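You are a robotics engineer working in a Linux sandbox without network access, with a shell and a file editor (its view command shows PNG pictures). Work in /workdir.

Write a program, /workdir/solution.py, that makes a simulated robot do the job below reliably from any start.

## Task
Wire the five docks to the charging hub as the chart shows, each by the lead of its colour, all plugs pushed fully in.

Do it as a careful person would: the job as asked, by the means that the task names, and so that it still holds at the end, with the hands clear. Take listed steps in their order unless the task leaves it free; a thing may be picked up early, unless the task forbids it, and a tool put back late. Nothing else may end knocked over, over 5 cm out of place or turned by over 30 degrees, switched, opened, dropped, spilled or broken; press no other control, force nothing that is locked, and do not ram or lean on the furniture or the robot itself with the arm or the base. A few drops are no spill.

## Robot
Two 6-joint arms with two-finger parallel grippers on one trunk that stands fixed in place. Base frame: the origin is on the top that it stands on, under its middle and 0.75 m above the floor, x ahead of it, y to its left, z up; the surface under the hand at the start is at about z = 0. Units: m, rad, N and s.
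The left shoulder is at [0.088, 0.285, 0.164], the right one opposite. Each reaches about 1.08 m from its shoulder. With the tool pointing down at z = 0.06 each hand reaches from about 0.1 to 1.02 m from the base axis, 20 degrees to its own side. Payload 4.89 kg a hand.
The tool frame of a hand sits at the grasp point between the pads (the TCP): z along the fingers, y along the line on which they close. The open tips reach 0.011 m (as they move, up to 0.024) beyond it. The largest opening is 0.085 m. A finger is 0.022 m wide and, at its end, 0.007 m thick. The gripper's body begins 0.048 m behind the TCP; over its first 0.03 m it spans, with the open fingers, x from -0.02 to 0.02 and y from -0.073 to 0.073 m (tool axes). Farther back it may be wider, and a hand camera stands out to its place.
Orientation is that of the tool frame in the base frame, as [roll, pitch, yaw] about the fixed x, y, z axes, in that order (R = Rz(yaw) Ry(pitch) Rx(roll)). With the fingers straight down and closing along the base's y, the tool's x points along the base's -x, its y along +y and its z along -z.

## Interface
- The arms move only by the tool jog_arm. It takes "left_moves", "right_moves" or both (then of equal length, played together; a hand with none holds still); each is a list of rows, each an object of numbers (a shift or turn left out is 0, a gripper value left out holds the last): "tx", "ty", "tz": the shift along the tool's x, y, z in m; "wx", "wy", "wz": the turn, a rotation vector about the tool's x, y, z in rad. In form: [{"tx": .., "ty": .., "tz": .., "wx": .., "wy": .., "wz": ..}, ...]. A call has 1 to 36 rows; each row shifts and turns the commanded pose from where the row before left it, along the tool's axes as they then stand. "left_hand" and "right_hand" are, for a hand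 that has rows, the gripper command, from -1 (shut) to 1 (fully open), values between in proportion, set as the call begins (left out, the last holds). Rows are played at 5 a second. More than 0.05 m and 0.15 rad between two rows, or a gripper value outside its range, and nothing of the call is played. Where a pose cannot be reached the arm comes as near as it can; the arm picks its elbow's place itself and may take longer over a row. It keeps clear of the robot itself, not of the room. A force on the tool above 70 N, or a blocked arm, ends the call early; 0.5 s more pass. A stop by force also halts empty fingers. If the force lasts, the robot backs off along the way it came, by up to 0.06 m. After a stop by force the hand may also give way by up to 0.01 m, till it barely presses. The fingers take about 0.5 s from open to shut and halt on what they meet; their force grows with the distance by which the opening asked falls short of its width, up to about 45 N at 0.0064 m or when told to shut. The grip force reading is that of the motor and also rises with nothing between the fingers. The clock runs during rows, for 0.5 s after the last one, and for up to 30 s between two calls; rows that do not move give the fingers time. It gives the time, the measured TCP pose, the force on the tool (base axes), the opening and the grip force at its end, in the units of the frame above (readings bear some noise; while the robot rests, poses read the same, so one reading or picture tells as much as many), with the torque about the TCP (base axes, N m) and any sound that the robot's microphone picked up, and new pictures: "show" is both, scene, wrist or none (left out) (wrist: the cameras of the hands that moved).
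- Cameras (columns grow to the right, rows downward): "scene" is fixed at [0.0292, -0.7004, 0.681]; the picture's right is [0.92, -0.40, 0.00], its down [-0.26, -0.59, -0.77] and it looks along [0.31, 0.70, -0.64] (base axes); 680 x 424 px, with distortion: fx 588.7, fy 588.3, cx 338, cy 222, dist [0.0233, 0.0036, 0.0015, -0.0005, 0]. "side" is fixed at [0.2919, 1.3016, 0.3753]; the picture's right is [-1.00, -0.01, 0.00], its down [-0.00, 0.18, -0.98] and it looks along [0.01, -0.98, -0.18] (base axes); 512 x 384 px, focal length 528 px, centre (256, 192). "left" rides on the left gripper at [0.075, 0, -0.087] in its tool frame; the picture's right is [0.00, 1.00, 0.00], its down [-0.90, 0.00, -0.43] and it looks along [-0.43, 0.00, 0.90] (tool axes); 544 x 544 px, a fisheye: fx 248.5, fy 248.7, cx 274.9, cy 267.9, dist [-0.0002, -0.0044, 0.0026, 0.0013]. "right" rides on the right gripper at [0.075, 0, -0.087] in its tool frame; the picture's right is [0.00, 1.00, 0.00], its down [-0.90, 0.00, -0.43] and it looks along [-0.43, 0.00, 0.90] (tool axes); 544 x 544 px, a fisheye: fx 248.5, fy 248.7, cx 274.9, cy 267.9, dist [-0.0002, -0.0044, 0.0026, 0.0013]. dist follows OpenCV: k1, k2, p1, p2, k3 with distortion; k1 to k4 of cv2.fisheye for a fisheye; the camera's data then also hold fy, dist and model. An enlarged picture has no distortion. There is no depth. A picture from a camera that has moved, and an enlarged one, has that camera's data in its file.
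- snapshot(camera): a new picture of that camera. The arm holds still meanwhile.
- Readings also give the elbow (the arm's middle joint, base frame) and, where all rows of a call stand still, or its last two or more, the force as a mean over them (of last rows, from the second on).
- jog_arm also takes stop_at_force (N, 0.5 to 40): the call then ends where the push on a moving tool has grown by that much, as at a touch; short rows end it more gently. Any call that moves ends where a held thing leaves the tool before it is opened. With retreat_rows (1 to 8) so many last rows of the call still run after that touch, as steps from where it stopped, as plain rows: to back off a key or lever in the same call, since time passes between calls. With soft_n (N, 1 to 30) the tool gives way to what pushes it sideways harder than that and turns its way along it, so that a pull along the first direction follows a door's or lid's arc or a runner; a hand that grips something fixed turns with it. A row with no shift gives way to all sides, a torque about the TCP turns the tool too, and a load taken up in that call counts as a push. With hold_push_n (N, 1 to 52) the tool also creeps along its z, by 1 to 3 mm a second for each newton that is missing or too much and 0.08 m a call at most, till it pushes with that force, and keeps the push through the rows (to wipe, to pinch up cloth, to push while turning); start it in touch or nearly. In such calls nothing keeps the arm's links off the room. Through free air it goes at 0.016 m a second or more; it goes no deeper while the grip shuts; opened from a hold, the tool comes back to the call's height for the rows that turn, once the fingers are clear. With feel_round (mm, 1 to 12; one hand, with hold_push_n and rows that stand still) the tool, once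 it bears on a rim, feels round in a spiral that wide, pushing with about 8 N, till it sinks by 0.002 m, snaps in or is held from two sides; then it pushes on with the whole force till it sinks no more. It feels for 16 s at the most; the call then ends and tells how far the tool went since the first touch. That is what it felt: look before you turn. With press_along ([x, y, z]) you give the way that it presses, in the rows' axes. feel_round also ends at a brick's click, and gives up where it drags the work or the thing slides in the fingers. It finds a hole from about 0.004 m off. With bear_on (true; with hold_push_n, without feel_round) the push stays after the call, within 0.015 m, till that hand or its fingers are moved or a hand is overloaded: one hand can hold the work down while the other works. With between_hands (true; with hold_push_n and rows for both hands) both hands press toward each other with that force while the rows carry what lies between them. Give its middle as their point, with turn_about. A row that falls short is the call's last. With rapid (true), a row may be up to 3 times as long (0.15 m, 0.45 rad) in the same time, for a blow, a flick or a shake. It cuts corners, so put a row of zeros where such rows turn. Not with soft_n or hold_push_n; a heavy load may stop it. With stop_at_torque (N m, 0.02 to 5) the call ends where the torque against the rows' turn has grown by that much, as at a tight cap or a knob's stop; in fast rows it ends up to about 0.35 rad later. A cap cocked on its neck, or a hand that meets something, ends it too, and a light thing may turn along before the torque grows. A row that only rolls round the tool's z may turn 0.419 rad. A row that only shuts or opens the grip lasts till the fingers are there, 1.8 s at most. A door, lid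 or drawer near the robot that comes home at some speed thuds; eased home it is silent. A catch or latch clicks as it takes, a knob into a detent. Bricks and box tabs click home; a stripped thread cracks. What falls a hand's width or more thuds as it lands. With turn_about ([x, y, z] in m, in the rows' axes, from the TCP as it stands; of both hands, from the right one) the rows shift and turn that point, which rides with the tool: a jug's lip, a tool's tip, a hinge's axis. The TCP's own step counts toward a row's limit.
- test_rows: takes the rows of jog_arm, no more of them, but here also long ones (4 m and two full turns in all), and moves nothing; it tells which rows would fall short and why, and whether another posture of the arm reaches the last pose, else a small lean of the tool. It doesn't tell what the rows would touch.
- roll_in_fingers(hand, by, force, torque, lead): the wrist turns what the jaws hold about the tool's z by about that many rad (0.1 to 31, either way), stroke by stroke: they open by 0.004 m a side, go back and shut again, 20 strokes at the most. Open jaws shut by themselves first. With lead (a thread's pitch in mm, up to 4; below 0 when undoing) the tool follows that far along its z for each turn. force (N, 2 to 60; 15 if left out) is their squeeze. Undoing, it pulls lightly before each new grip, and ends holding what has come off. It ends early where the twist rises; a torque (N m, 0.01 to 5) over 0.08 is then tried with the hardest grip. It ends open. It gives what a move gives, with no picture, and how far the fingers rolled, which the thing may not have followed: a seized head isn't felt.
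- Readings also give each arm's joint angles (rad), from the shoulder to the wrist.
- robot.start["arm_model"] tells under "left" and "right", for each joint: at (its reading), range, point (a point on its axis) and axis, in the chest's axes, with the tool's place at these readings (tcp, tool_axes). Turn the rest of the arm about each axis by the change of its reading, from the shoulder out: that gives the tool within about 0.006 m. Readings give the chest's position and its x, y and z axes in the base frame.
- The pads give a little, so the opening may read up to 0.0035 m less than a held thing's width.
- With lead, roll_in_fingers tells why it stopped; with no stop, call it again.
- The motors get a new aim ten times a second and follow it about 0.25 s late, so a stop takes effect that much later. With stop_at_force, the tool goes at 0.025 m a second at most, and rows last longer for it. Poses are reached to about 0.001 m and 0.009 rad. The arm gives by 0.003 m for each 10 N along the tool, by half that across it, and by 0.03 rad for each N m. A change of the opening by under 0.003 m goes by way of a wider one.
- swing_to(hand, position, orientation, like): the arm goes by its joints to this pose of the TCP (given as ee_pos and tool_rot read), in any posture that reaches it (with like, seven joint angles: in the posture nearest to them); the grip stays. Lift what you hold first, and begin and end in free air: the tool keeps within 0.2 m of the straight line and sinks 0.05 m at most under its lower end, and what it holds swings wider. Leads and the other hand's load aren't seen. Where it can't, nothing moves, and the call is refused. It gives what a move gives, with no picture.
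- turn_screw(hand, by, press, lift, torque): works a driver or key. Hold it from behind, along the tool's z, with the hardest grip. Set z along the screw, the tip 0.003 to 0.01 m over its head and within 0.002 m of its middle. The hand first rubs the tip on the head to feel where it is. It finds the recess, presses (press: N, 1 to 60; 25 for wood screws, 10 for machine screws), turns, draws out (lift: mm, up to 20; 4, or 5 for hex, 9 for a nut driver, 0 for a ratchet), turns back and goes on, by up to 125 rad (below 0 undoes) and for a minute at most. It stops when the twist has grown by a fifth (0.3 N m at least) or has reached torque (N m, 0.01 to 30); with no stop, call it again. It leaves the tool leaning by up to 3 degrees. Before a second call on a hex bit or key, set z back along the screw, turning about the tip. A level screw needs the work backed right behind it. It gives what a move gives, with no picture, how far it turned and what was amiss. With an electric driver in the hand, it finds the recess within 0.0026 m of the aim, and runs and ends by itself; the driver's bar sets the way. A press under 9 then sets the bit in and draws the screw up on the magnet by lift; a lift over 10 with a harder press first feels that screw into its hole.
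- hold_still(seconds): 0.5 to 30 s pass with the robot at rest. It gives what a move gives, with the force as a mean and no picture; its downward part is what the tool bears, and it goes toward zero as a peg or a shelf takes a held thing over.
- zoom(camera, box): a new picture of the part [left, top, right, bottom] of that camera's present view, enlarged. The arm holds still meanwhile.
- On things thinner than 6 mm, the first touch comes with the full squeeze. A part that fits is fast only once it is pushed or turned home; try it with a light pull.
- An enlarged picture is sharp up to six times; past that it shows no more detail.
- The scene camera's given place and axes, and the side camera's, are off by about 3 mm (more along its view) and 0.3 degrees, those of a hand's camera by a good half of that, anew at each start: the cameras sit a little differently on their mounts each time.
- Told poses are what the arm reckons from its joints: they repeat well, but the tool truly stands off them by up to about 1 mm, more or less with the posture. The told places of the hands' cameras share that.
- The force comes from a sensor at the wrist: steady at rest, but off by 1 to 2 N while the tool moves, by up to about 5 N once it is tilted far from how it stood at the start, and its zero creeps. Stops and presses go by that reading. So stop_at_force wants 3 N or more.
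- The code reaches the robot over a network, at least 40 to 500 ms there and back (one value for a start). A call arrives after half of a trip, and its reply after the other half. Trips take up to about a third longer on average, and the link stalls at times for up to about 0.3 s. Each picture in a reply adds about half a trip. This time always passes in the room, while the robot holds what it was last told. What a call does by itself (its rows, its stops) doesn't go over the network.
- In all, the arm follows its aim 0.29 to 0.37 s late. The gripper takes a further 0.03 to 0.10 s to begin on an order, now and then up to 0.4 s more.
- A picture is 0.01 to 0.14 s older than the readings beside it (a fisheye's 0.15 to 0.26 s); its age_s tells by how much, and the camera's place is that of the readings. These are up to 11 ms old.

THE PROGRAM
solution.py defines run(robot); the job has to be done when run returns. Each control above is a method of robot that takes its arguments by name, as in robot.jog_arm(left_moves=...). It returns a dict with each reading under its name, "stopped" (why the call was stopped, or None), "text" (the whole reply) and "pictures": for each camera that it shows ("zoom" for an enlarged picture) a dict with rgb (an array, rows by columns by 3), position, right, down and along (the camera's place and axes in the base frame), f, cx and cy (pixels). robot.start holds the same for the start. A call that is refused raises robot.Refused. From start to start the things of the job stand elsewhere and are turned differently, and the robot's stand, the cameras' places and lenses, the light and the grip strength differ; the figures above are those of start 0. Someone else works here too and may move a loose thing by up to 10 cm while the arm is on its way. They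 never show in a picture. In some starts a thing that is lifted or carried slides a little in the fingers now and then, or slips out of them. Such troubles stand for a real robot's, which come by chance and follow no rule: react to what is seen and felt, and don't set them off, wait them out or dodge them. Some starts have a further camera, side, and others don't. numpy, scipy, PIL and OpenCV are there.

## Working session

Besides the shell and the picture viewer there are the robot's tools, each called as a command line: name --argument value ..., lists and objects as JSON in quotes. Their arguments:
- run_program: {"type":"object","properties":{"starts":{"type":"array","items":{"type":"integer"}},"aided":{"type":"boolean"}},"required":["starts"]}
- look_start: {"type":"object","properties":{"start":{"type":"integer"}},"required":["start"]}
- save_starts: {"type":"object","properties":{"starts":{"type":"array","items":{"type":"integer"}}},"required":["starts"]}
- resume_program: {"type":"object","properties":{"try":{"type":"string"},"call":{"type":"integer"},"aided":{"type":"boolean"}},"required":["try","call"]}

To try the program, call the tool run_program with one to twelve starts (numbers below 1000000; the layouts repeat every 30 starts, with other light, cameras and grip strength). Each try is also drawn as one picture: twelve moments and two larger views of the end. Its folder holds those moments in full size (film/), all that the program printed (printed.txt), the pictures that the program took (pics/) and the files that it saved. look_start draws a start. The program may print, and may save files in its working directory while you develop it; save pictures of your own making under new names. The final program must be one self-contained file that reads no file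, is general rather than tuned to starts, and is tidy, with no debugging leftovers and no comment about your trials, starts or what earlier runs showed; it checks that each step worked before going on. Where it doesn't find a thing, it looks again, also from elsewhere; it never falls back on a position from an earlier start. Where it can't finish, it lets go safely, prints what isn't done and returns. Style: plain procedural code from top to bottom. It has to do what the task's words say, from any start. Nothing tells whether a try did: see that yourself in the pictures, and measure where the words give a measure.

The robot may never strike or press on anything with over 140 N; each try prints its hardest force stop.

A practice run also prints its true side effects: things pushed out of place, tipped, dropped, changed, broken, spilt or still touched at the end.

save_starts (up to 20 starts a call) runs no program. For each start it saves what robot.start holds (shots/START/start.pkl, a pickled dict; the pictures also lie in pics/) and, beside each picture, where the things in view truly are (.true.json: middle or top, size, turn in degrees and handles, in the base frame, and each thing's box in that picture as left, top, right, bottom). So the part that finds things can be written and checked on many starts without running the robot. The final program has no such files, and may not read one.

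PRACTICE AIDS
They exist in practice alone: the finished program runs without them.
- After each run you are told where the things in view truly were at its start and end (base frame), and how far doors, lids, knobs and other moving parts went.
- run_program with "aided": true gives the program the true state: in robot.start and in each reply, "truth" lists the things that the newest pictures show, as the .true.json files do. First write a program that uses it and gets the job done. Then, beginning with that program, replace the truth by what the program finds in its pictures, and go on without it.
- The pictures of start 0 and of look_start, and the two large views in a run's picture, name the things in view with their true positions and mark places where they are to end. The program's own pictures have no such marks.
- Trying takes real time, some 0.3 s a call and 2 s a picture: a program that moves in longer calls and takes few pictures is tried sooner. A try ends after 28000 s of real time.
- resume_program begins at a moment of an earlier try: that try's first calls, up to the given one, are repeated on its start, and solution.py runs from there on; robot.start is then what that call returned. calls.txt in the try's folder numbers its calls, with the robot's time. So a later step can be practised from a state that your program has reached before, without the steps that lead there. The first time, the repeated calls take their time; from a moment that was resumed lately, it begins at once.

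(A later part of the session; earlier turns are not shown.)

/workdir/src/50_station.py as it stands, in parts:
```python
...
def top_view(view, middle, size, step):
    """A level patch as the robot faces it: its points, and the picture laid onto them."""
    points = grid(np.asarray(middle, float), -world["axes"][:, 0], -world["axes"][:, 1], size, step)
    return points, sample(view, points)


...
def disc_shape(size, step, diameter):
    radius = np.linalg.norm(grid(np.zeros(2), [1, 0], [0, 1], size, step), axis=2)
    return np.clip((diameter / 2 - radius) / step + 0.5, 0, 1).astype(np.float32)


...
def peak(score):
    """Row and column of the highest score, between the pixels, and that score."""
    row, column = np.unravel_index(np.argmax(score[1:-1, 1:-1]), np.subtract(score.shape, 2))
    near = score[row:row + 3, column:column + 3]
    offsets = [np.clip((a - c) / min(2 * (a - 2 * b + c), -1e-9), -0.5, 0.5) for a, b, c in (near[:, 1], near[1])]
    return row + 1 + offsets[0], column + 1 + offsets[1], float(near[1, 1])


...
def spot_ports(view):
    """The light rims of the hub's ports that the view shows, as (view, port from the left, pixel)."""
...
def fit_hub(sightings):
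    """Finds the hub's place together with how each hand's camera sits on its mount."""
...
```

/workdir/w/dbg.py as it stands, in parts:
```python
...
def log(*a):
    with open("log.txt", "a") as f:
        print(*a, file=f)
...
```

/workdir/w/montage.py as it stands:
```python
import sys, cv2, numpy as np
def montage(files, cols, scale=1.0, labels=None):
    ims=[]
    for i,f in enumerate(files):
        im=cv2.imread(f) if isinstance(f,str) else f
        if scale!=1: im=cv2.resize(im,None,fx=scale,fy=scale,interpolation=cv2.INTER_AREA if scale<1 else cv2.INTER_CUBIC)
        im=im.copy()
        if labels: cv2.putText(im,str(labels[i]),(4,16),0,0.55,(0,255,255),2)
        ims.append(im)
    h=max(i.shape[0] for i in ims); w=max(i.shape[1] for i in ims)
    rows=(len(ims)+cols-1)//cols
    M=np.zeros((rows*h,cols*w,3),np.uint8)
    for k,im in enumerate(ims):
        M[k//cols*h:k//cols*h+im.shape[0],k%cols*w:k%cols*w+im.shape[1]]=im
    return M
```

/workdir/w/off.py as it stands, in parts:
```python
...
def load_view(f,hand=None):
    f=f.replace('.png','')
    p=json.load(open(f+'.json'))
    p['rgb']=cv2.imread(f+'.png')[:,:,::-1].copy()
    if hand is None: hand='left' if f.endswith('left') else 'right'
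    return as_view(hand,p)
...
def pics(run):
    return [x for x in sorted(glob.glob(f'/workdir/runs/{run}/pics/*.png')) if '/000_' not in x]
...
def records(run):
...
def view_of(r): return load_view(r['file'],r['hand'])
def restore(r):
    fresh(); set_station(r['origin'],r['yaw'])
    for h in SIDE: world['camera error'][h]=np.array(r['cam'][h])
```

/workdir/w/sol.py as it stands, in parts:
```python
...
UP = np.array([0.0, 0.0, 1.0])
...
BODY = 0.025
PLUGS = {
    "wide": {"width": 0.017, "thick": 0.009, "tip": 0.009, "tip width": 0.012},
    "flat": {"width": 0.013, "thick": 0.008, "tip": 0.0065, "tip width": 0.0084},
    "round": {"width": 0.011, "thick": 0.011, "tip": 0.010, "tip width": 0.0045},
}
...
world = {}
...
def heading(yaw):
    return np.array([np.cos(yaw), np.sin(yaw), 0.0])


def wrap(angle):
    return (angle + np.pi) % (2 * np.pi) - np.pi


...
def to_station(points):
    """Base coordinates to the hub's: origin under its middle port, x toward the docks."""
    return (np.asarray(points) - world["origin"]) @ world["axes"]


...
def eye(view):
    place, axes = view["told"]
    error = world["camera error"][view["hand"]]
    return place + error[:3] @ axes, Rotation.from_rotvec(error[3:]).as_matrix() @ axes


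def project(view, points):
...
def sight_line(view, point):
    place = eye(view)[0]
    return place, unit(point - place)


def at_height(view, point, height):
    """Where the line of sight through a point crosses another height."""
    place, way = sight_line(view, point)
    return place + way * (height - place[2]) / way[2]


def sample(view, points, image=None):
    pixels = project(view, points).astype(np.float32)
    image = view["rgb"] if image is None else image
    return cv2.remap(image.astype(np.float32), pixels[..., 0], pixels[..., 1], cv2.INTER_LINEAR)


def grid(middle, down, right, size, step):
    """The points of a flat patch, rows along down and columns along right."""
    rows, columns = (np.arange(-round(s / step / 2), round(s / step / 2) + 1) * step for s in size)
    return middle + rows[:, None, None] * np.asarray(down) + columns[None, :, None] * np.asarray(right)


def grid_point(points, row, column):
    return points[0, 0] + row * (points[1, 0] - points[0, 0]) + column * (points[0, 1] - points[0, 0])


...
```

View /workdir/w/m.png

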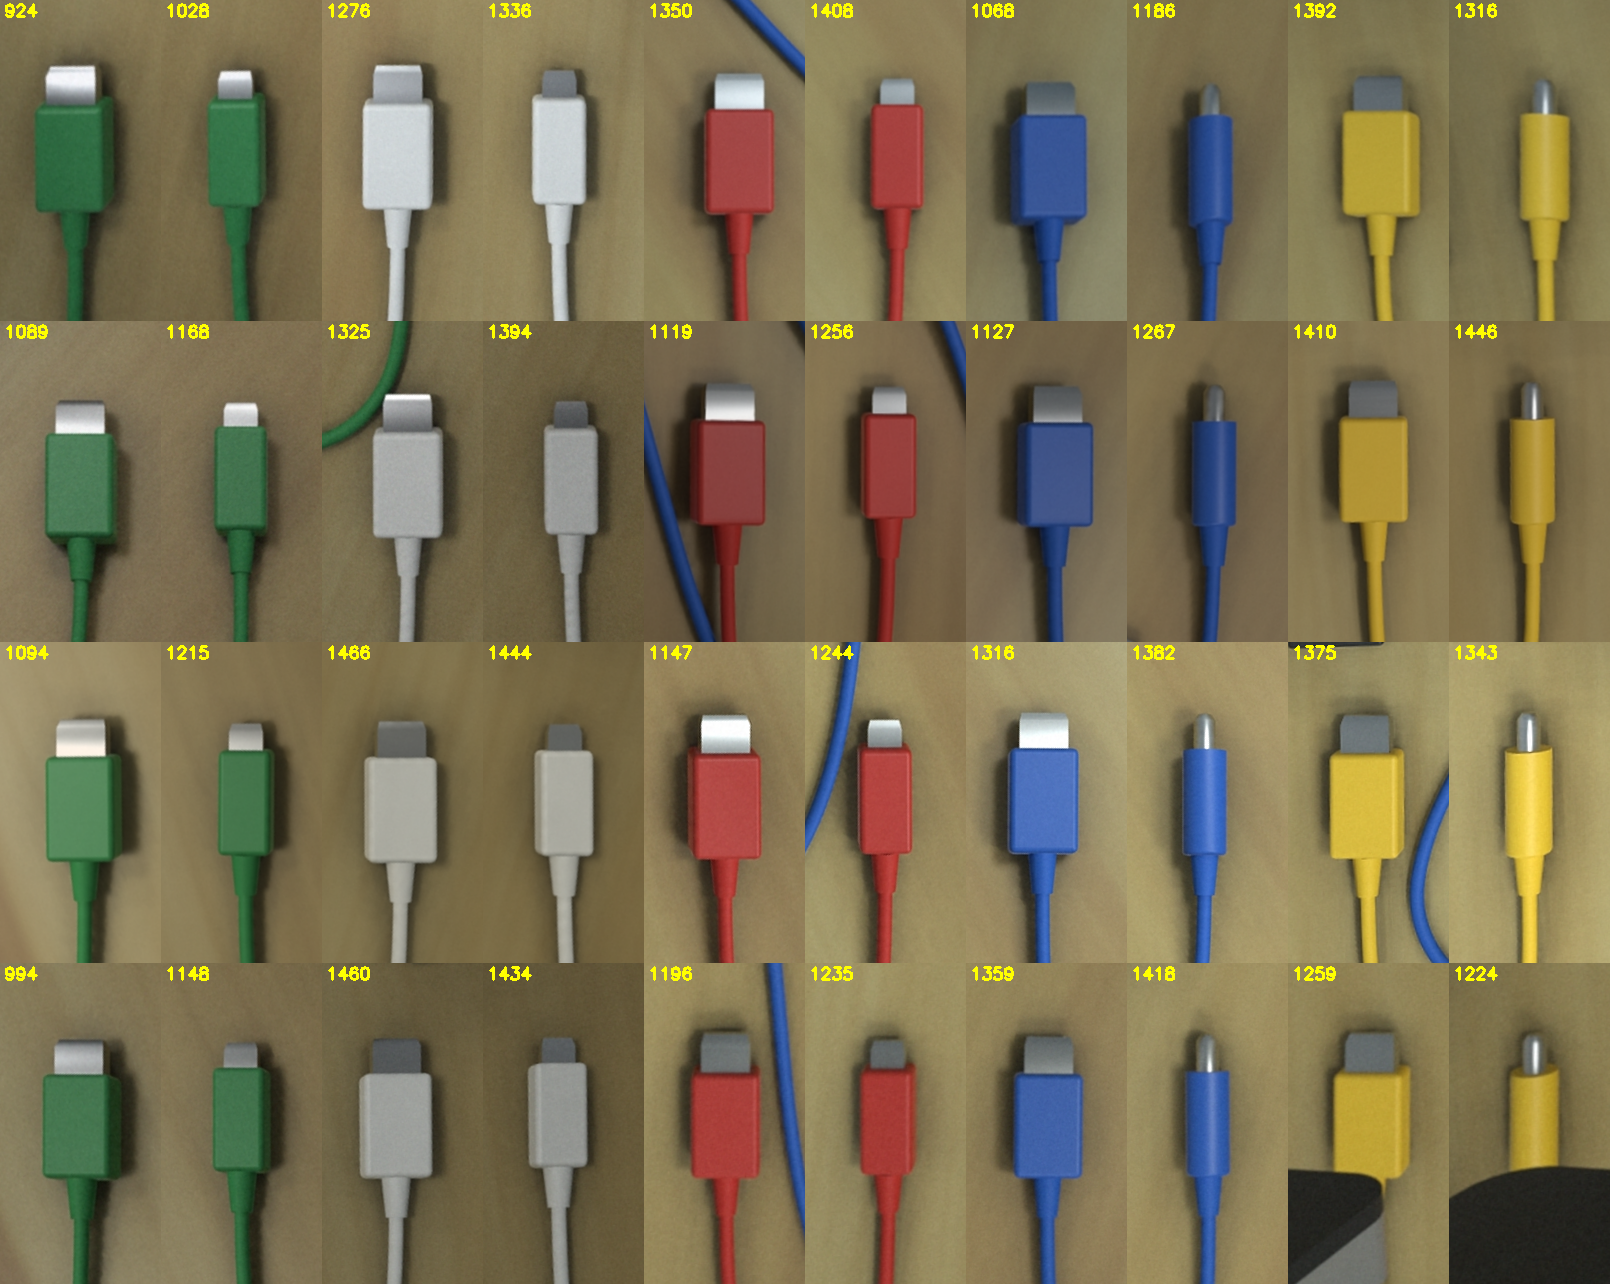

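```bash
cd /workdir/w; cat > t7.py <<'E'
from off import *
import collections
D=collections.defaultdict(list)
def add(v,t):
    a=np.radians(t['yaw'])+np.pi/2; c=np.array(t['centre'])
    px=project(v,c)
    if v.get('model')=='fisheye' and (px[1]>290 or np.hypot(*(px-272))>240): return
    body=sample(v,grid(c+0.001*heading(a),-heading(a),heading(a-np.pi/2),(0.012,0.004),0.001)).reshape(-1,3)
    wood=sample(v,grid(c*[1,1,0],-heading(a),heading(a-np.pi/2),(0.08,0.08),0.002)).reshape(-1,3)
    L=np.log(np.median(body,0)+8)-np.log(np.median(wood,0)+8)
    W=np.log(np.median(wood,0)+8)
    D[t['name'].split()[0]].append([L[0]-L[1],L[2]-L[1],L[1]]); D['woodabs'].append([W[0]-W[1],W[2]-W[1],W[1]])
    l=np.log(wood+8)-W; D['wood'].append(np.percentile(abs(np.c_[l[:,0]-l[:,1],l[:,2]-l[:,1],l[:,1]]),80,axis=0))
for s in (31,34,39,46,55):
    rs=records(f'009_start{s}'); restore(rs[1])
    for r in rs:
        if r['tag'].startswith(('plug','pre')): add(view_of(r),r['T'][r['tag'].split(' ',1)[1]])
for s in (1,4,9,10,12,14,15,16,22,23,25,29):
    f=pics(f'008_start{s}'); T={}
    for l in open(f'../runs/008_start{s}/truth.jsonl'):
        for t in json.loads(l)['truth']: T[t['name']]=t
    for k in (0,1,4):
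        v=load_view(f[k])
        for n,t in T.items():
            if 'plug' in n: add(v,t)
im=np.full((900,900,3),255,np.uint8)
col={'red':(0,0,255),'blue':(255,0,0),'green':(0,160,0),'yellow':(0,200,255),'white':(120,120,120)}
for k,x in D.items():
    x=np.array(x); print(k,len(x),np.percentile(x,[1,10,50,90,99],axis=0).T.round(2).tolist())
    if k in col:
        for a,b,l in x: cv2.circle(im,(int(450+a*300),int(450-b*300)),3,col[k],-1)
cv2.line(im,(450,0),(450,900),(0,0,0));cv2.line(im,(0,450),(900,450),(0,0,0))
cv2.imwrite('m.png',cv2.resize(im,None,fx=0.7,fy=0.7,interpolation=cv2.INTER_AREA))
E
python3 t7.py
```

```text
green 78 [[-0.83, -0.8, -0.63, -0.5, -0.44], [-0.14, -0.11, -0.06, -0.04, -0.03], [-0.25, -0.03, 0.05, 0.08, 0.11]]
woodabs 399 [[-0.04, 0.0, 0.08, 0.12, 0.19], [-0.4, -0.36, -0.3, -0.2, -0.11], [4.47, 4.65, 4.81, 5.04, 5.17]]
wood 399 [[0.02, 0.02, 0.04, 0.12, 0.18], [0.03, 0.04, 0.07, 0.2, 0.32], [0.09, 0.1, 0.16, 0.32, 0.66]]
white 88 [[-0.14, -0.13, -0.11, -0.09, -0.05], [0.19, 0.28, 0.31, 0.34, 0.36], [0.36, 0.41, 0.47, 0.53, 0.56]]
red 77 [[0.38, 0.43, 0.61, 0.76, 0.84], [0.09, 0.18, 0.22, 0.27, 0.29], [-0.8, -0.62, -0.46, -0.33, -0.19]]
blue 82 [[-0.64, -0.56, -0.44, -0.36, -0.29], [0.51, 0.61, 0.78, 0.87, 0.92], [-0.71, -0.47, -0.26, -0.15, -0.12]]
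yellow 74 [[0.03, 0.05, 0.06, 0.07, 0.1], [-0.64, -0.62, -0.55, -0.4, -0.36], [-0.04, 0.2, 0.24, 0.35, 0.4]]
```

View /workdir/w/m.png

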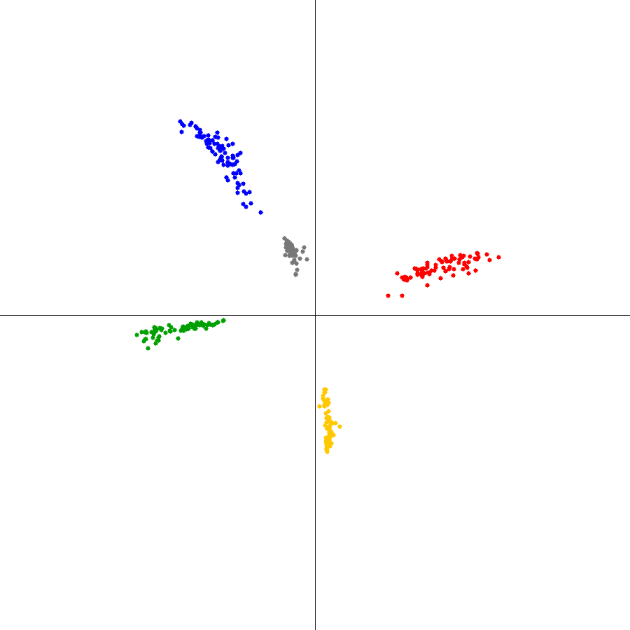

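```bash
cd /workdir/w; python3 - <<'E'
from off import *
fs=[];lab=[]
for s in (31,34,39,46,55):
    for r in records(f'009_start{s}'):
        if r['tag'].startswith('pre'): fs.append(r['file']); lab.append(f"{s} {r['tag'][4:]}")
cv2.imwrite('m.png',montage(fs,6,0.45,lab))
E
grep -B3 -A1 "fell short" ../runs/009*/log.txt | cut -c1-330
```

```text
../runs/009_start55/log.txt-  [54] pic31 zoom {'camera': 'left', 'box': [310, 259, 400, 349]}
../runs/009_start55/log.txt-  [55] pic32 zoom {'camera': 'left', 'box': [306, 285, 396, 375]}
../runs/009_start55/log.txt-  [56] t=62.5 left n=17 [0.324  0.2993 0.1526] [  0.3  54.3 -86.2] F=[1.6, -1.5, -0.6] w=0.0853  ["left hand out of reach, approached as far as the arm can: row 15 (row 15: the arm would meet the robot's body; short by 0.004 m an"]
../runs/009_start55/log.txt:skip the left hand did not arrive: the hand fell short
../runs/009_start55/log.txt-  [57] t=64.0 left n=4 [0.3925 0.2822 0.0633] [ -0.2  55.  -92.8] F=[2.1, -1.1, -0.4] w=0.0853  
```

View /workdir/w/m.png

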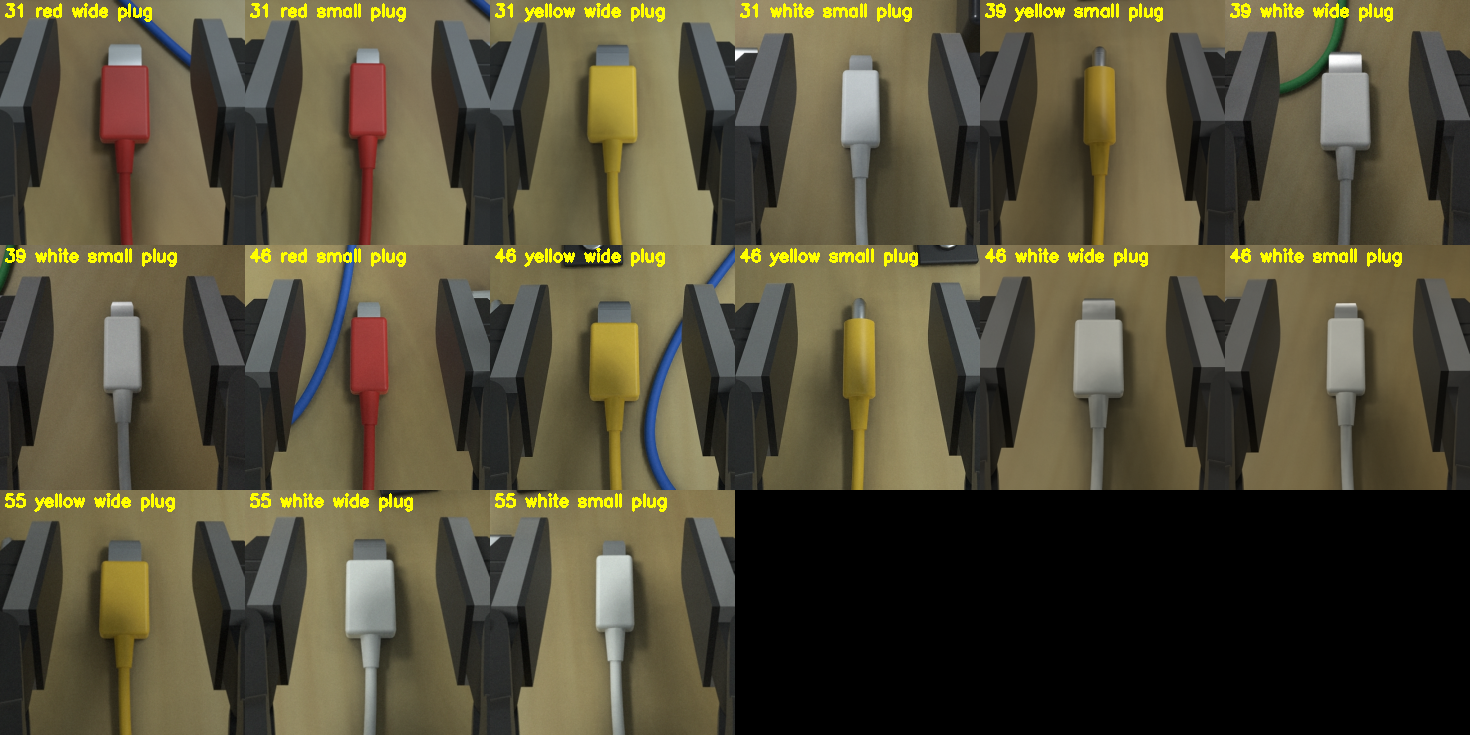

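```bash
cd /workdir; cat > src/60_plugs.py <<'E'
# ---------------------------------------------------------------- seeing plugs

# Logarithmic colour against the table's wood: red over green, blue over green, brightness.
TINTS = {
    "wood": (0.0, 0.0, 0.0), "shade": (0.0, 0.0, -0.7), "dark": (-0.1, 0.3, -1.0), "grey": (-0.1, 0.3, -0.3),
    "white": (-0.11, 0.31, 0.42), "red": (0.55, 0.2, -0.45), "green": (-0.58, -0.06, 0.0),
    "blue": (-0.42, 0.72, -0.25), "yellow": (0.06, -0.48, 0.15),
}
# Places in a plug's middle plane: ahead of its body's front face, and across.
AHEAD, ACROSS = grid(np.array([-0.014, 0.0]), [1, 0], [0, 1], (0.056, 0.03), 0.0005).transpose(2, 0, 1)


def log_colour(image):
    red, green, blue = np.moveaxis(np.log(np.asarray(image, np.float32) + 8), -1, 0)
    return np.stack([red - green, blue - green, green], axis=-1)


def wood_in(image):
    """The table's colour: yellower than most else in a picture, but less so than a yellow lead."""
    colours = log_colour(cv2.blur(image, (3, 3))[::3, ::3]).reshape(-1, 3)
    colours = colours[colours[:, 2] >= min(3.9, np.median(colours[:, 2]))]
    low, high = np.percentile(colours[:, 1], [18, 45])
    return np.median(colours[(colours[:, 1] >= low) & (colours[:, 1] <= high)], axis=0)


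def tint_shares(image, wood):
    """For each tint, how surely each pixel has it."""
    colour = log_colour(cv2.GaussianBlur(image, (0, 0), 0.8)) - wood
    apart = np.array([(((colour - tint) * [1, 1, 0.4]) ** 2).sum(axis=-1) for tint in TINTS.values()], np.float32)
    odds = np.exp((apart.min(axis=0) - apart) / 0.03)
    return dict(zip(TINTS, odds / odds.sum(axis=0)))


def behind_fixture(view, points):
    """Which points a view cannot show for the hub, the docks and what stands behind them."""
    start, ends = to_station(eye(view)[0]), to_station(points)
    hidden = np.zeros(points.shape[:-1], bool)
    for box in world["fixtures"]:
        crossings = np.array([(corner - start) / (ends - start + 1e-9) for corner in box])
        enters, leaves = crossings.min(axis=0).max(axis=-1), crossings.max(axis=0).min(axis=-1)
        hidden |= (enters < leaves) & (enters < 1)
    return hidden


def table_map(view):
    """The table before the docks as a view shows it: points, tint shares, and where it is hidden."""
    points, image = top_view(view, [0.24, 0.0, 0.005], (0.72, 1.3), 0.0015)
    hidden = behind_fixture(view, points) | (image.max(axis=2) < 12)
    wood = wood_in(top_view(view, eye(view)[0] * [1, 1, 0], (0.3, 0.4), 0.002)[1])
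    colour = log_colour(image) - wood
    woody = ((abs(colour) < [0.22, 0.22, 0.6]).all(axis=2) & ~hidden).astype(np.float32)[..., None]
    local = cv2.blur(colour * woody, (45, 45)) / (cv2.blur(woody, (45, 45))[..., None] + 0.02)
    return points, tint_shares(image, wood + local), hidden


def plug_spots(table, colour):
    """Places where a blob of the colour might be a plug, the likeliest first."""
    points, shares, hidden = table
    size, step = (0.045, 0.045), 0.0015
    core, ring = disc_shape(size, step, 0.009), disc_shape(size, step, 0.044) - disc_shape(size, step, 0.03)
    score = cv2.filter2D(shares[colour], -1, core / core.sum() - 1.5 * ring / ring.sum()) - 0.3 * hidden
    spots = []
    while len(spots) < 6:
        row, column, best = peak(score)
        if best < 0.3:
            break
        spots.append(grid_point(points, row, column))
        score[np.linalg.norm(points - spots[-1], axis=2) < 0.022] = 0
    return spots


def plug_outline(width, longer=0.0):
    """A plug's coloured part as seen from above, and how much each place counts."""
    body = np.minimum(width / 2 - abs(ACROSS), BODY / 2 + longer - abs(AHEAD + BODY / 2))
    neck = np.minimum(np.interp(AHEAD, [-0.037, -0.035, -BODY], [0.0019, 0.0026, 0.0033]) - abs(ACROSS), -0.01 - AHEAD)
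    metal = (AHEAD > 0.0005) & (AHEAD < 0.012) & (abs(ACROSS) < 0.008)
    return np.clip(np.maximum(body, neck) / 0.0012 + 0.5, 0, 1), ~metal


def fit_outline(view, share, front, way, normal, width):
    """Slides and turns a plug's outline in a plane till it fits the pixels of its colour."""
    across = np.cross(normal, way)
    sight = sight_line(view, front)[1]

    def placed(guess):
        turned = np.cos(guess[2]) * way + np.sin(guess[2]) * across
        return front + guess[0] * way + guess[1] * across, turned

    def misses(guess):
        middle, turned = placed(guess)
        points = middle + AHEAD[..., None] * turned + ACROSS[..., None] * np.cross(normal, turned)
        outline, counts = plug_outline(guess[3], 0.0035 * abs(sight @ turned / (sight @ normal)))
        return (sample(view, points, share) - outline)[counts]

    steps = np.array([0.0003, 0.0003, 0.015, 0.0003])
    fit = least_squares(misses, [0, 0, 0, width], x_scale=steps, max_nfev=25, ftol=1e-3, jac=lambda guess: np.array(
        [(misses(guess + step) - misses(guess - step)) / (2 * step.sum()) for step in np.diag(steps)]).T)
    front, way = placed(fit.x)
    return {"front": front, "way": way, "seen width": fit.x[3],
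            "misfit": 2 * fit.cost / max(plug_outline(fit.x[3])[0].sum(), 1)}


def spot_plug(view, colour, spot, kinds):
    """The plug of this colour near a spot in an enlarged view: its place, way, kind and lie; or None."""
    shares = tint_shares(view["rgb"], wood_in(view["rgb"]))
    share = cv2.GaussianBlur(shares[colour], (0, 0), 1.5)
    inner, outer = plug_outline(0.009)[0], plug_outline(0.02)[0]
    around = (1 - outer) * plug_outline(0.02)[1]
    pattern = (inner / inner.sum() - around / around.sum())[::2, ::2].astype(np.float32)
    guesses = []
    for yaw in np.radians(np.arange(0, 360, 10)):
        points = grid(spot, heading(yaw), heading(yaw + np.pi / 2), (0.09, 0.06), 0.001)
        row, column, score = peak(cv2.matchTemplate(sample(view, points, share), pattern, cv2.TM_CCORR))
        guesses.append((score, grid_point(points, row - AHEAD[0, 0] / 0.001, column - ACROSS[0, 0] / 0.001), heading(yaw)))
    best = max(guesses, key=lambda guess: guess[0])
    opposite = max((guess for guess in guesses if guess[2] @ best[2] < -0.8), key=lambda guess: guess[0])
    plug = min((fit_outline(view, share, front, way, UP, 0.013) for _, front, way in (best, opposite)),
               key=lambda fit: fit["misfit"])
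    sight = sight_line(view, plug["front"])[1]
    slant = abs(sight @ np.cross(UP, plug["way"]) / sight[2])
    lies = []
    for kind in kinds:
        width, thick = PLUGS[kind]["width"], PLUGS[kind]["thick"]
        if kind == "round":
            lies.append((width * np.hypot(1, slant), kind, False, thick))
        else:
            lies += [(width + slant * (thick - 0.002), kind, False, thick), (thick + slant * (width - 0.002), kind, True, width)]
    width, kind, on_edge, height = min(lies, key=lambda lie: abs(lie[0] - plug["seen width"]) + 0.0005 * lie[2])
    plug.update(colour=colour, kind=kind, on_edge=on_edge, front=at_height(view, plug["front"], spot[2] - 0.005 + height / 2),
                off=plug["seen width"] - width, view=view, shares=shares)
    return plug if plug["misfit"] < 0.45 and abs(plug["off"]) < 0.003 else None


E
cd w; cat >> off.py <<'E'
FIX=np.array([[[-0.036,-0.125,0],[0.023,0.125,0.03]],[[0.088,-0.32,0],[0.2,0.32,0.033]],[[0.15,-0.32,0],[0.2,0.32,0.19]],[[0.23,-0.35,0],[0.5,0.35,0.15]],[[0.29,-0.35,0],[0.5,0.35,0.28]]])
def true_front(t):
    a=np.radians(t['yaw'])+np.pi/2; L=t['size'][2]
    return np.array(t['centre'])+heading(a)*(0.036-L/2),a
def calibrate(rs):
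    restore(rs[1]); S=[]
    for r in rs:
        if r['tag'].startswith('cal'): S+=spot_ports(view_of(r))
    fit_hub(S); world['fixtures']=FIX
E
cat > t8.py <<'E'
from off import *
import time
rng=np.random.default_rng(0)
for s in (31,34,39,46,55):
    rs=records(f'009_start{s}'); calibrate(rs)
    for r in rs:
        v=view_of(r)
        if r['tag']=='leads':
            t0=time.time(); tab=table_map(v)
            for c in ('red','blue','yellow','green','white'):
                sp=plug_spots(tab,c); T=[np.array(r['T'][f'{c} {k} plug']['centre']) for k in ('wide','small')]
                print('   ',r['hand'],c,[int(1e3*min(np.linalg.norm((p-t)[:2]) for t in T)) for p in sp],end='')
            print(round(time.time()-t0,2))
        if r['tag'].startswith(('plug','pre')):
            n=r['tag'].split(' ',1)[1]; t=r['T'][n]; c=n.split()[0]; f,a=true_front(t)
            spot=np.r_[np.array(t['centre'][:2])+rng.normal(0,0.003,2),0.005]; t0=time.time()
            p=spot_plug(v,c,spot,('wide','round' if c in('blue','yellow') else 'flat'))
            if p is None: print(s,r['tag'],None); continue
            e=p['front']-f
            print(s,r['tag'].ljust(22),p['kind'].ljust(5),int(p['on_edge']),'along %.1f across %.1f yaw %.1f off %.1f misfit %.2f t %.2f'%(1e3*e@heading(a),1e3*e@heading(a+np.pi/2),np.degrees(wrap(np.arctan2(p['way'][1],p['way'][0])-a)),p['off']*1e3,p['misfit'],time.time()-t0))
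E
python3 t8.py
```

```text
    right red [2, 4, 34, 22]    right blue [4, 5, 447]    right yellow [12, 4, 49, 47, 24, 72]    right green [2, 2, 22]    right white [110, 362, 3, 69, 3, 244]0.84
31 plug green wide plug   wide  0 along -0.6 across 0.5 yaw 0.5 off -0.2 misfit 0.02 t 0.29
31 plug green small plug  flat  0 along -0.5 across 0.3 yaw 0.9 off -0.4 misfit 0.01 t 0.24
31 plug white wide plug   wide  0 along -0.3 across 0.5 yaw -0.2 off -0.4 misfit 0.01 t 0.28
31 plug white small plug  flat  0 along -0.3 across 0.5 yaw -0.2 off -0.4 misfit 0.01 t 0.19
    left red [1, 2, 44, 22, 46]    left blue [1, 1, 23, 487]    left yellow [4, 2, 26, 25, 94, 49]    left green [2, 4]    left white [362, 3, 104, 1, 171, 93]0.78
31 plug red wide plug     wide  0 along -2.0 across -1.3 yaw -0.1 off 0.1 misfit 0.01 t 0.23
31 plug red small plug    flat  0 along -2.3 across -0.3 yaw -0.0 off 0.2 misfit 0.01 t 0.26
31 plug blue wide plug    wide  0 along -1.0 across 0.6 yaw -0.2 off -0.6 misfit 0.01 t 0.22
31 plug blue small plug   round 0 along -1.3 across 0.6 yaw -0.2 off -0.3 misfit 0.01 t 0.26
31 plug yellow wide plug  wide  0 along -1.3 across 0.2 yaw 0.5 off 0.1 misfit 0.01 t 0.22
31 plug yellow small plug round 0 along -2.7 across -0.3 yaw 0.3 off 0.1 misfit 0.02 t 0.26
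31 pre red wide plug      wide  0 along -0.8 across -1.2 yaw 0.3 off 0.2 misfit 0.01 t 0.27
31 pre red small plug     flat  0 along -1.2 across -1.1 yaw -0.0 off 0.1 misfit 0.01 t 0.27
31 pre yellow wide plug   wide  0 along -0.6 across -0.6 yaw 0.4 off 0.1 misfit 0.01 t 0.25
31 pre white small plug   flat  0 along 1.5 across 0.6 yaw -0.1 off -0.1 misfit 0.05 t 0.18
    right red [1, 3, 71, 61, 108, 162]    right blue [1, 2]    right yellow [3, 2, 167, 25, 43]    right green [1, 1, 49, 165]    right white [2, 138, 272, 2, 108, 148]0.81
34 plug green wide plug   wide  0 along -0.6 across 0.6 yaw -0.0 off -0.4 misfit 0.01 t 0.22
34 plug green small plug  flat  0 along -1.1 across 1.0 yaw 0.3 off -0.5 misfit 0.01 t 0.25
34 plug white wide plug   wide  0 along -1.0 across 1.4 yaw 0.6 off -1.1 misfit 0.02 t 0.19
34 plug white small plug  flat  0 along -0.4 across 1.2 yaw 0.3 off -0.5 misfit 0.02 t 0.19
    left red [1, 1, 23]    left blue [1, 1, 21]    left yellow [1, 0, 72, 57, 24, 22]    left green [3, 1, 24]    left white [138, 2, 5, 128, 109, 273]0.75
34 plug red wide plug     wide  0 along -0.9 across -0.9 yaw -0.8 off 0.0 misfit 0.03 t 0.28
34 plug red small plug    flat  0 along -1.6 across -0.8 yaw -0.8 off -0.2 misfit 0.02 t 0.26
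34 plug blue wide plug    wide  0 along -0.9 across -0.6 yaw -0.8 off -0.9 misfit 0.01 t 0.24
34 plug blue small plug   round 0 along 0.2 across -0.7 yaw -0.5 off -0.4 misfit 0.01 t 0.31
34 plug yellow wide plug  wide  0 along -0.7 across 0.4 yaw 0.5 off -0.0 misfit 0.01 t 0.22
34 plug yellow small plug round 0 along -0.7 across -0.1 yaw -0.1 off -0.0 misfit 0.01 t 0.25
    right red [1, 1, 53, 21, 24]    right blue [1, 2, 402]    right yellow [3, 1, 26, 24]    right green [2, 2]    right white [411, 204, 0, 204, 2, 19]0.76
39 plug green wide plug   wide  0 along -2.0 across 0.1 yaw 0.2 off -0.6 misfit 0.01 t 0.23
39 plug green small plug  flat  0 along -1.6 across 0.2 yaw 0.2 off -0.2 misfit 0.01 t 0.27
39 plug white wide plug   wide  0 along -1.4 across -0.8 yaw 0.0 off -0.4 misfit 0.01 t 0.22
39 plug white small plug  flat  0 along -1.9 across -1.5 yaw 0.1 off -0.2 misfit 0.01 t 0.19
    left red [1, 0, 60, 55, 21, 83]    left blue [1, 1, 567]    left yellow [1, 1, 42, 79, 22, 48]    left green [1, 2, 22]    left white [206, 206, 412, 2, 5, 398]0.76
39 plug red wide plug     wide  0 along -0.7 across 0.3 yaw 0.0 off 0.0 misfit 0.01 t 0.23
39 plug red small plug    flat  0 along -0.7 across 0.2 yaw -0.4 off 0.0 misfit 0.01 t 0.28
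39 plug blue wide plug    wide  0 along -0.3 across -0.8 yaw -0.4 off -0.6 misfit 0.01 t 0.27
39 plug blue small plug   round 0 along 0.2 across -0.2 yaw -0.5 off -0.4 misfit 0.01 t 0.28
39 plug yellow wide plug  wide  0 along -0.3 across -0.1 yaw 0.5 off 0.1 misfit 0.00 t 0.23
39 plug yellow small plug round 0 along -0.3 across 0.2 yaw 0.0 off -0.0 misfit 0.01 t 0.26
39 pre yellow small plug  round 0 along -0.3 across -0.2 yaw 0.1 off -0.0 misfit 0.01 t 0.28
39 pre white wide plug    wide  0 along 1.7 across -0.5 yaw 0.1 off -0.2 misfit 0.06 t 0.26
39 pre white small plug   flat  0 along 0.6 across -1.1 yaw 0.0 off -0.2 misfit 0.07 t 0.24
    right red [2, 0]    right blue [1, 0, 380]    right yellow [5, 3]    right green [1, 3, 170]    right white [294, 2, 418, 180, 2, 138]0.7
46 plug green wide plug   wide  0 along -0.7 across 0.7 yaw 0.7 off -0.3 misfit 0.01 t 0.21
46 plug green small plug  flat  0 along -0.6 across 0.1 yaw 0.0 off -0.3 misfit 0.01 t 0.25
46 plug white wide plug   wide  0 along -0.5 across 0.0 yaw -0.4 off -0.6 misfit 0.01 t 0.20
46 plug white small plug  flat  0 along -0.3 across -0.4 yaw -0.0 off -0.5 misfit 0.01 t 0.20
    left red [1, 0, 51, 23, 41, 150]    left blue [0, 1]    left yellow [2, 1, 49, 42, 92, 167]    left green [0, 1, 24, 164]    left white [420, 1, 3, 293, 179, 217]0.84
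46 plug red wide plug     wide  0 along -1.8 across -0.2 yaw 0.3 off -0.1 misfit 0.01 t 0.29
46 plug red small plug    flat  0 along -1.7 across -0.2 yaw -0.1 off -0.1 misfit 0.01 t 0.25
46 plug blue wide plug    wide  0 along -0.9 across 0.2 yaw -0.7 off -0.5 misfit 0.00 t 0.26
46 plug blue small plug   round 0 along -0.7 across -0.0 yaw -0.4 off -0.3 misfit 0.00 t 0.26
46 plug yellow wide plug  wide  0 along -1.9 across -0.1 yaw 0.4 off -0.1 misfit 0.01 t 0.27
46 plug yellow small plug round 0 along -1.2 across -0.6 yaw -0.1 off -0.0 misfit 0.01 t 0.26
46 pre red small plug     flat  0 along -1.3 across -0.8 yaw 0.2 off 0.1 misfit 0.01 t 0.27
46 pre yellow wide plug   wide  0 along -1.4 across -1.0 yaw 0.1 off 0.1 misfit 0.01 t 0.25
46 pre yellow small plug  round 0 along -0.4 across -1.2 yaw -0.1 off -0.0 misfit 0.01 t 0.26
46 pre white wide plug    wide  0 along 1.7 across -0.5 yaw -0.2 off -0.4 misfit 0.12 t 0.19
46 pre white small plug   flat  0 along 1.5 across -1.1 yaw -0.1 off -0.2 misfit 0.05 t 0.19
    right red [6, 3, 18]    right blue [3, 4, 395]    right yellow [4, 3, 25]    right green [2, 3]    right white [2, 2, 208, 253, 100, 141]0.7
55 plug green wide plug   wide  0 along -1.7 across 0.5 yaw -0.1 off -0.3 misfit 0.01 t 0.22
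55 plug green small plug  flat  0 along -1.6 across 0.4 yaw 0.2 off -0.3 misfit 0.01 t 0.26
55 plug white wide plug   wide  0 along -1.6 across 1.1 yaw -0.0 off -0.5 misfit 0.01 t 0.22
55 plug white small plug  flat  0 along -0.7 across 0.7 yaw 0.3 off -0.5 misfit 0.01 t 0.19
    left red [2, 1, 20, 22, 45]    left blue [0, 0]    left yellow [1, 0, 52]    left green [1, 3]    left white [0, 3, 207, 122, 81, 164]0.71
55 plug red wide plug     wide  0 along -0.7 across 0.4 yaw 0.2 off 0.1 misfit 0.01 t 0.26
55 plug red small plug    flat  0 along -1.1 across 0.1 yaw 0.0 off -0.1 misfit 0.01 t 0.24
55 plug blue wide plug    wide  0 along -0.9 across -0.2 yaw -0.5 off -0.1 misfit 0.00 t 0.21
55 plug blue small plug   round 0 along 0.4 across 0.4 yaw 0.3 off -0.3 misfit 0.00 t 0.25
55 plug yellow wide plug  wide  0 along -0.3 across 0.4 yaw 0.5 off -0.1 misfit 0.14 t 0.23
55 plug yellow small plug round 0 along 1.6 across -0.1 yaw -0.3 off -0.1 misfit 0.24 t 0.17
55 pre yellow wide plug   wide  0 along -0.6 across -0.1 yaw -0.3 off 0.2 misfit 0.01 t 0.26
55 pre white wide plug    wide  0 along 0.0 across 0.7 yaw 0.1 off -0.9 misfit 0.10 t 0.23
55 pre white small plug   flat  0 along 0.5 across 0.1 yaw 0.1 off -0.4 misfit 0.04 t 0.17
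```

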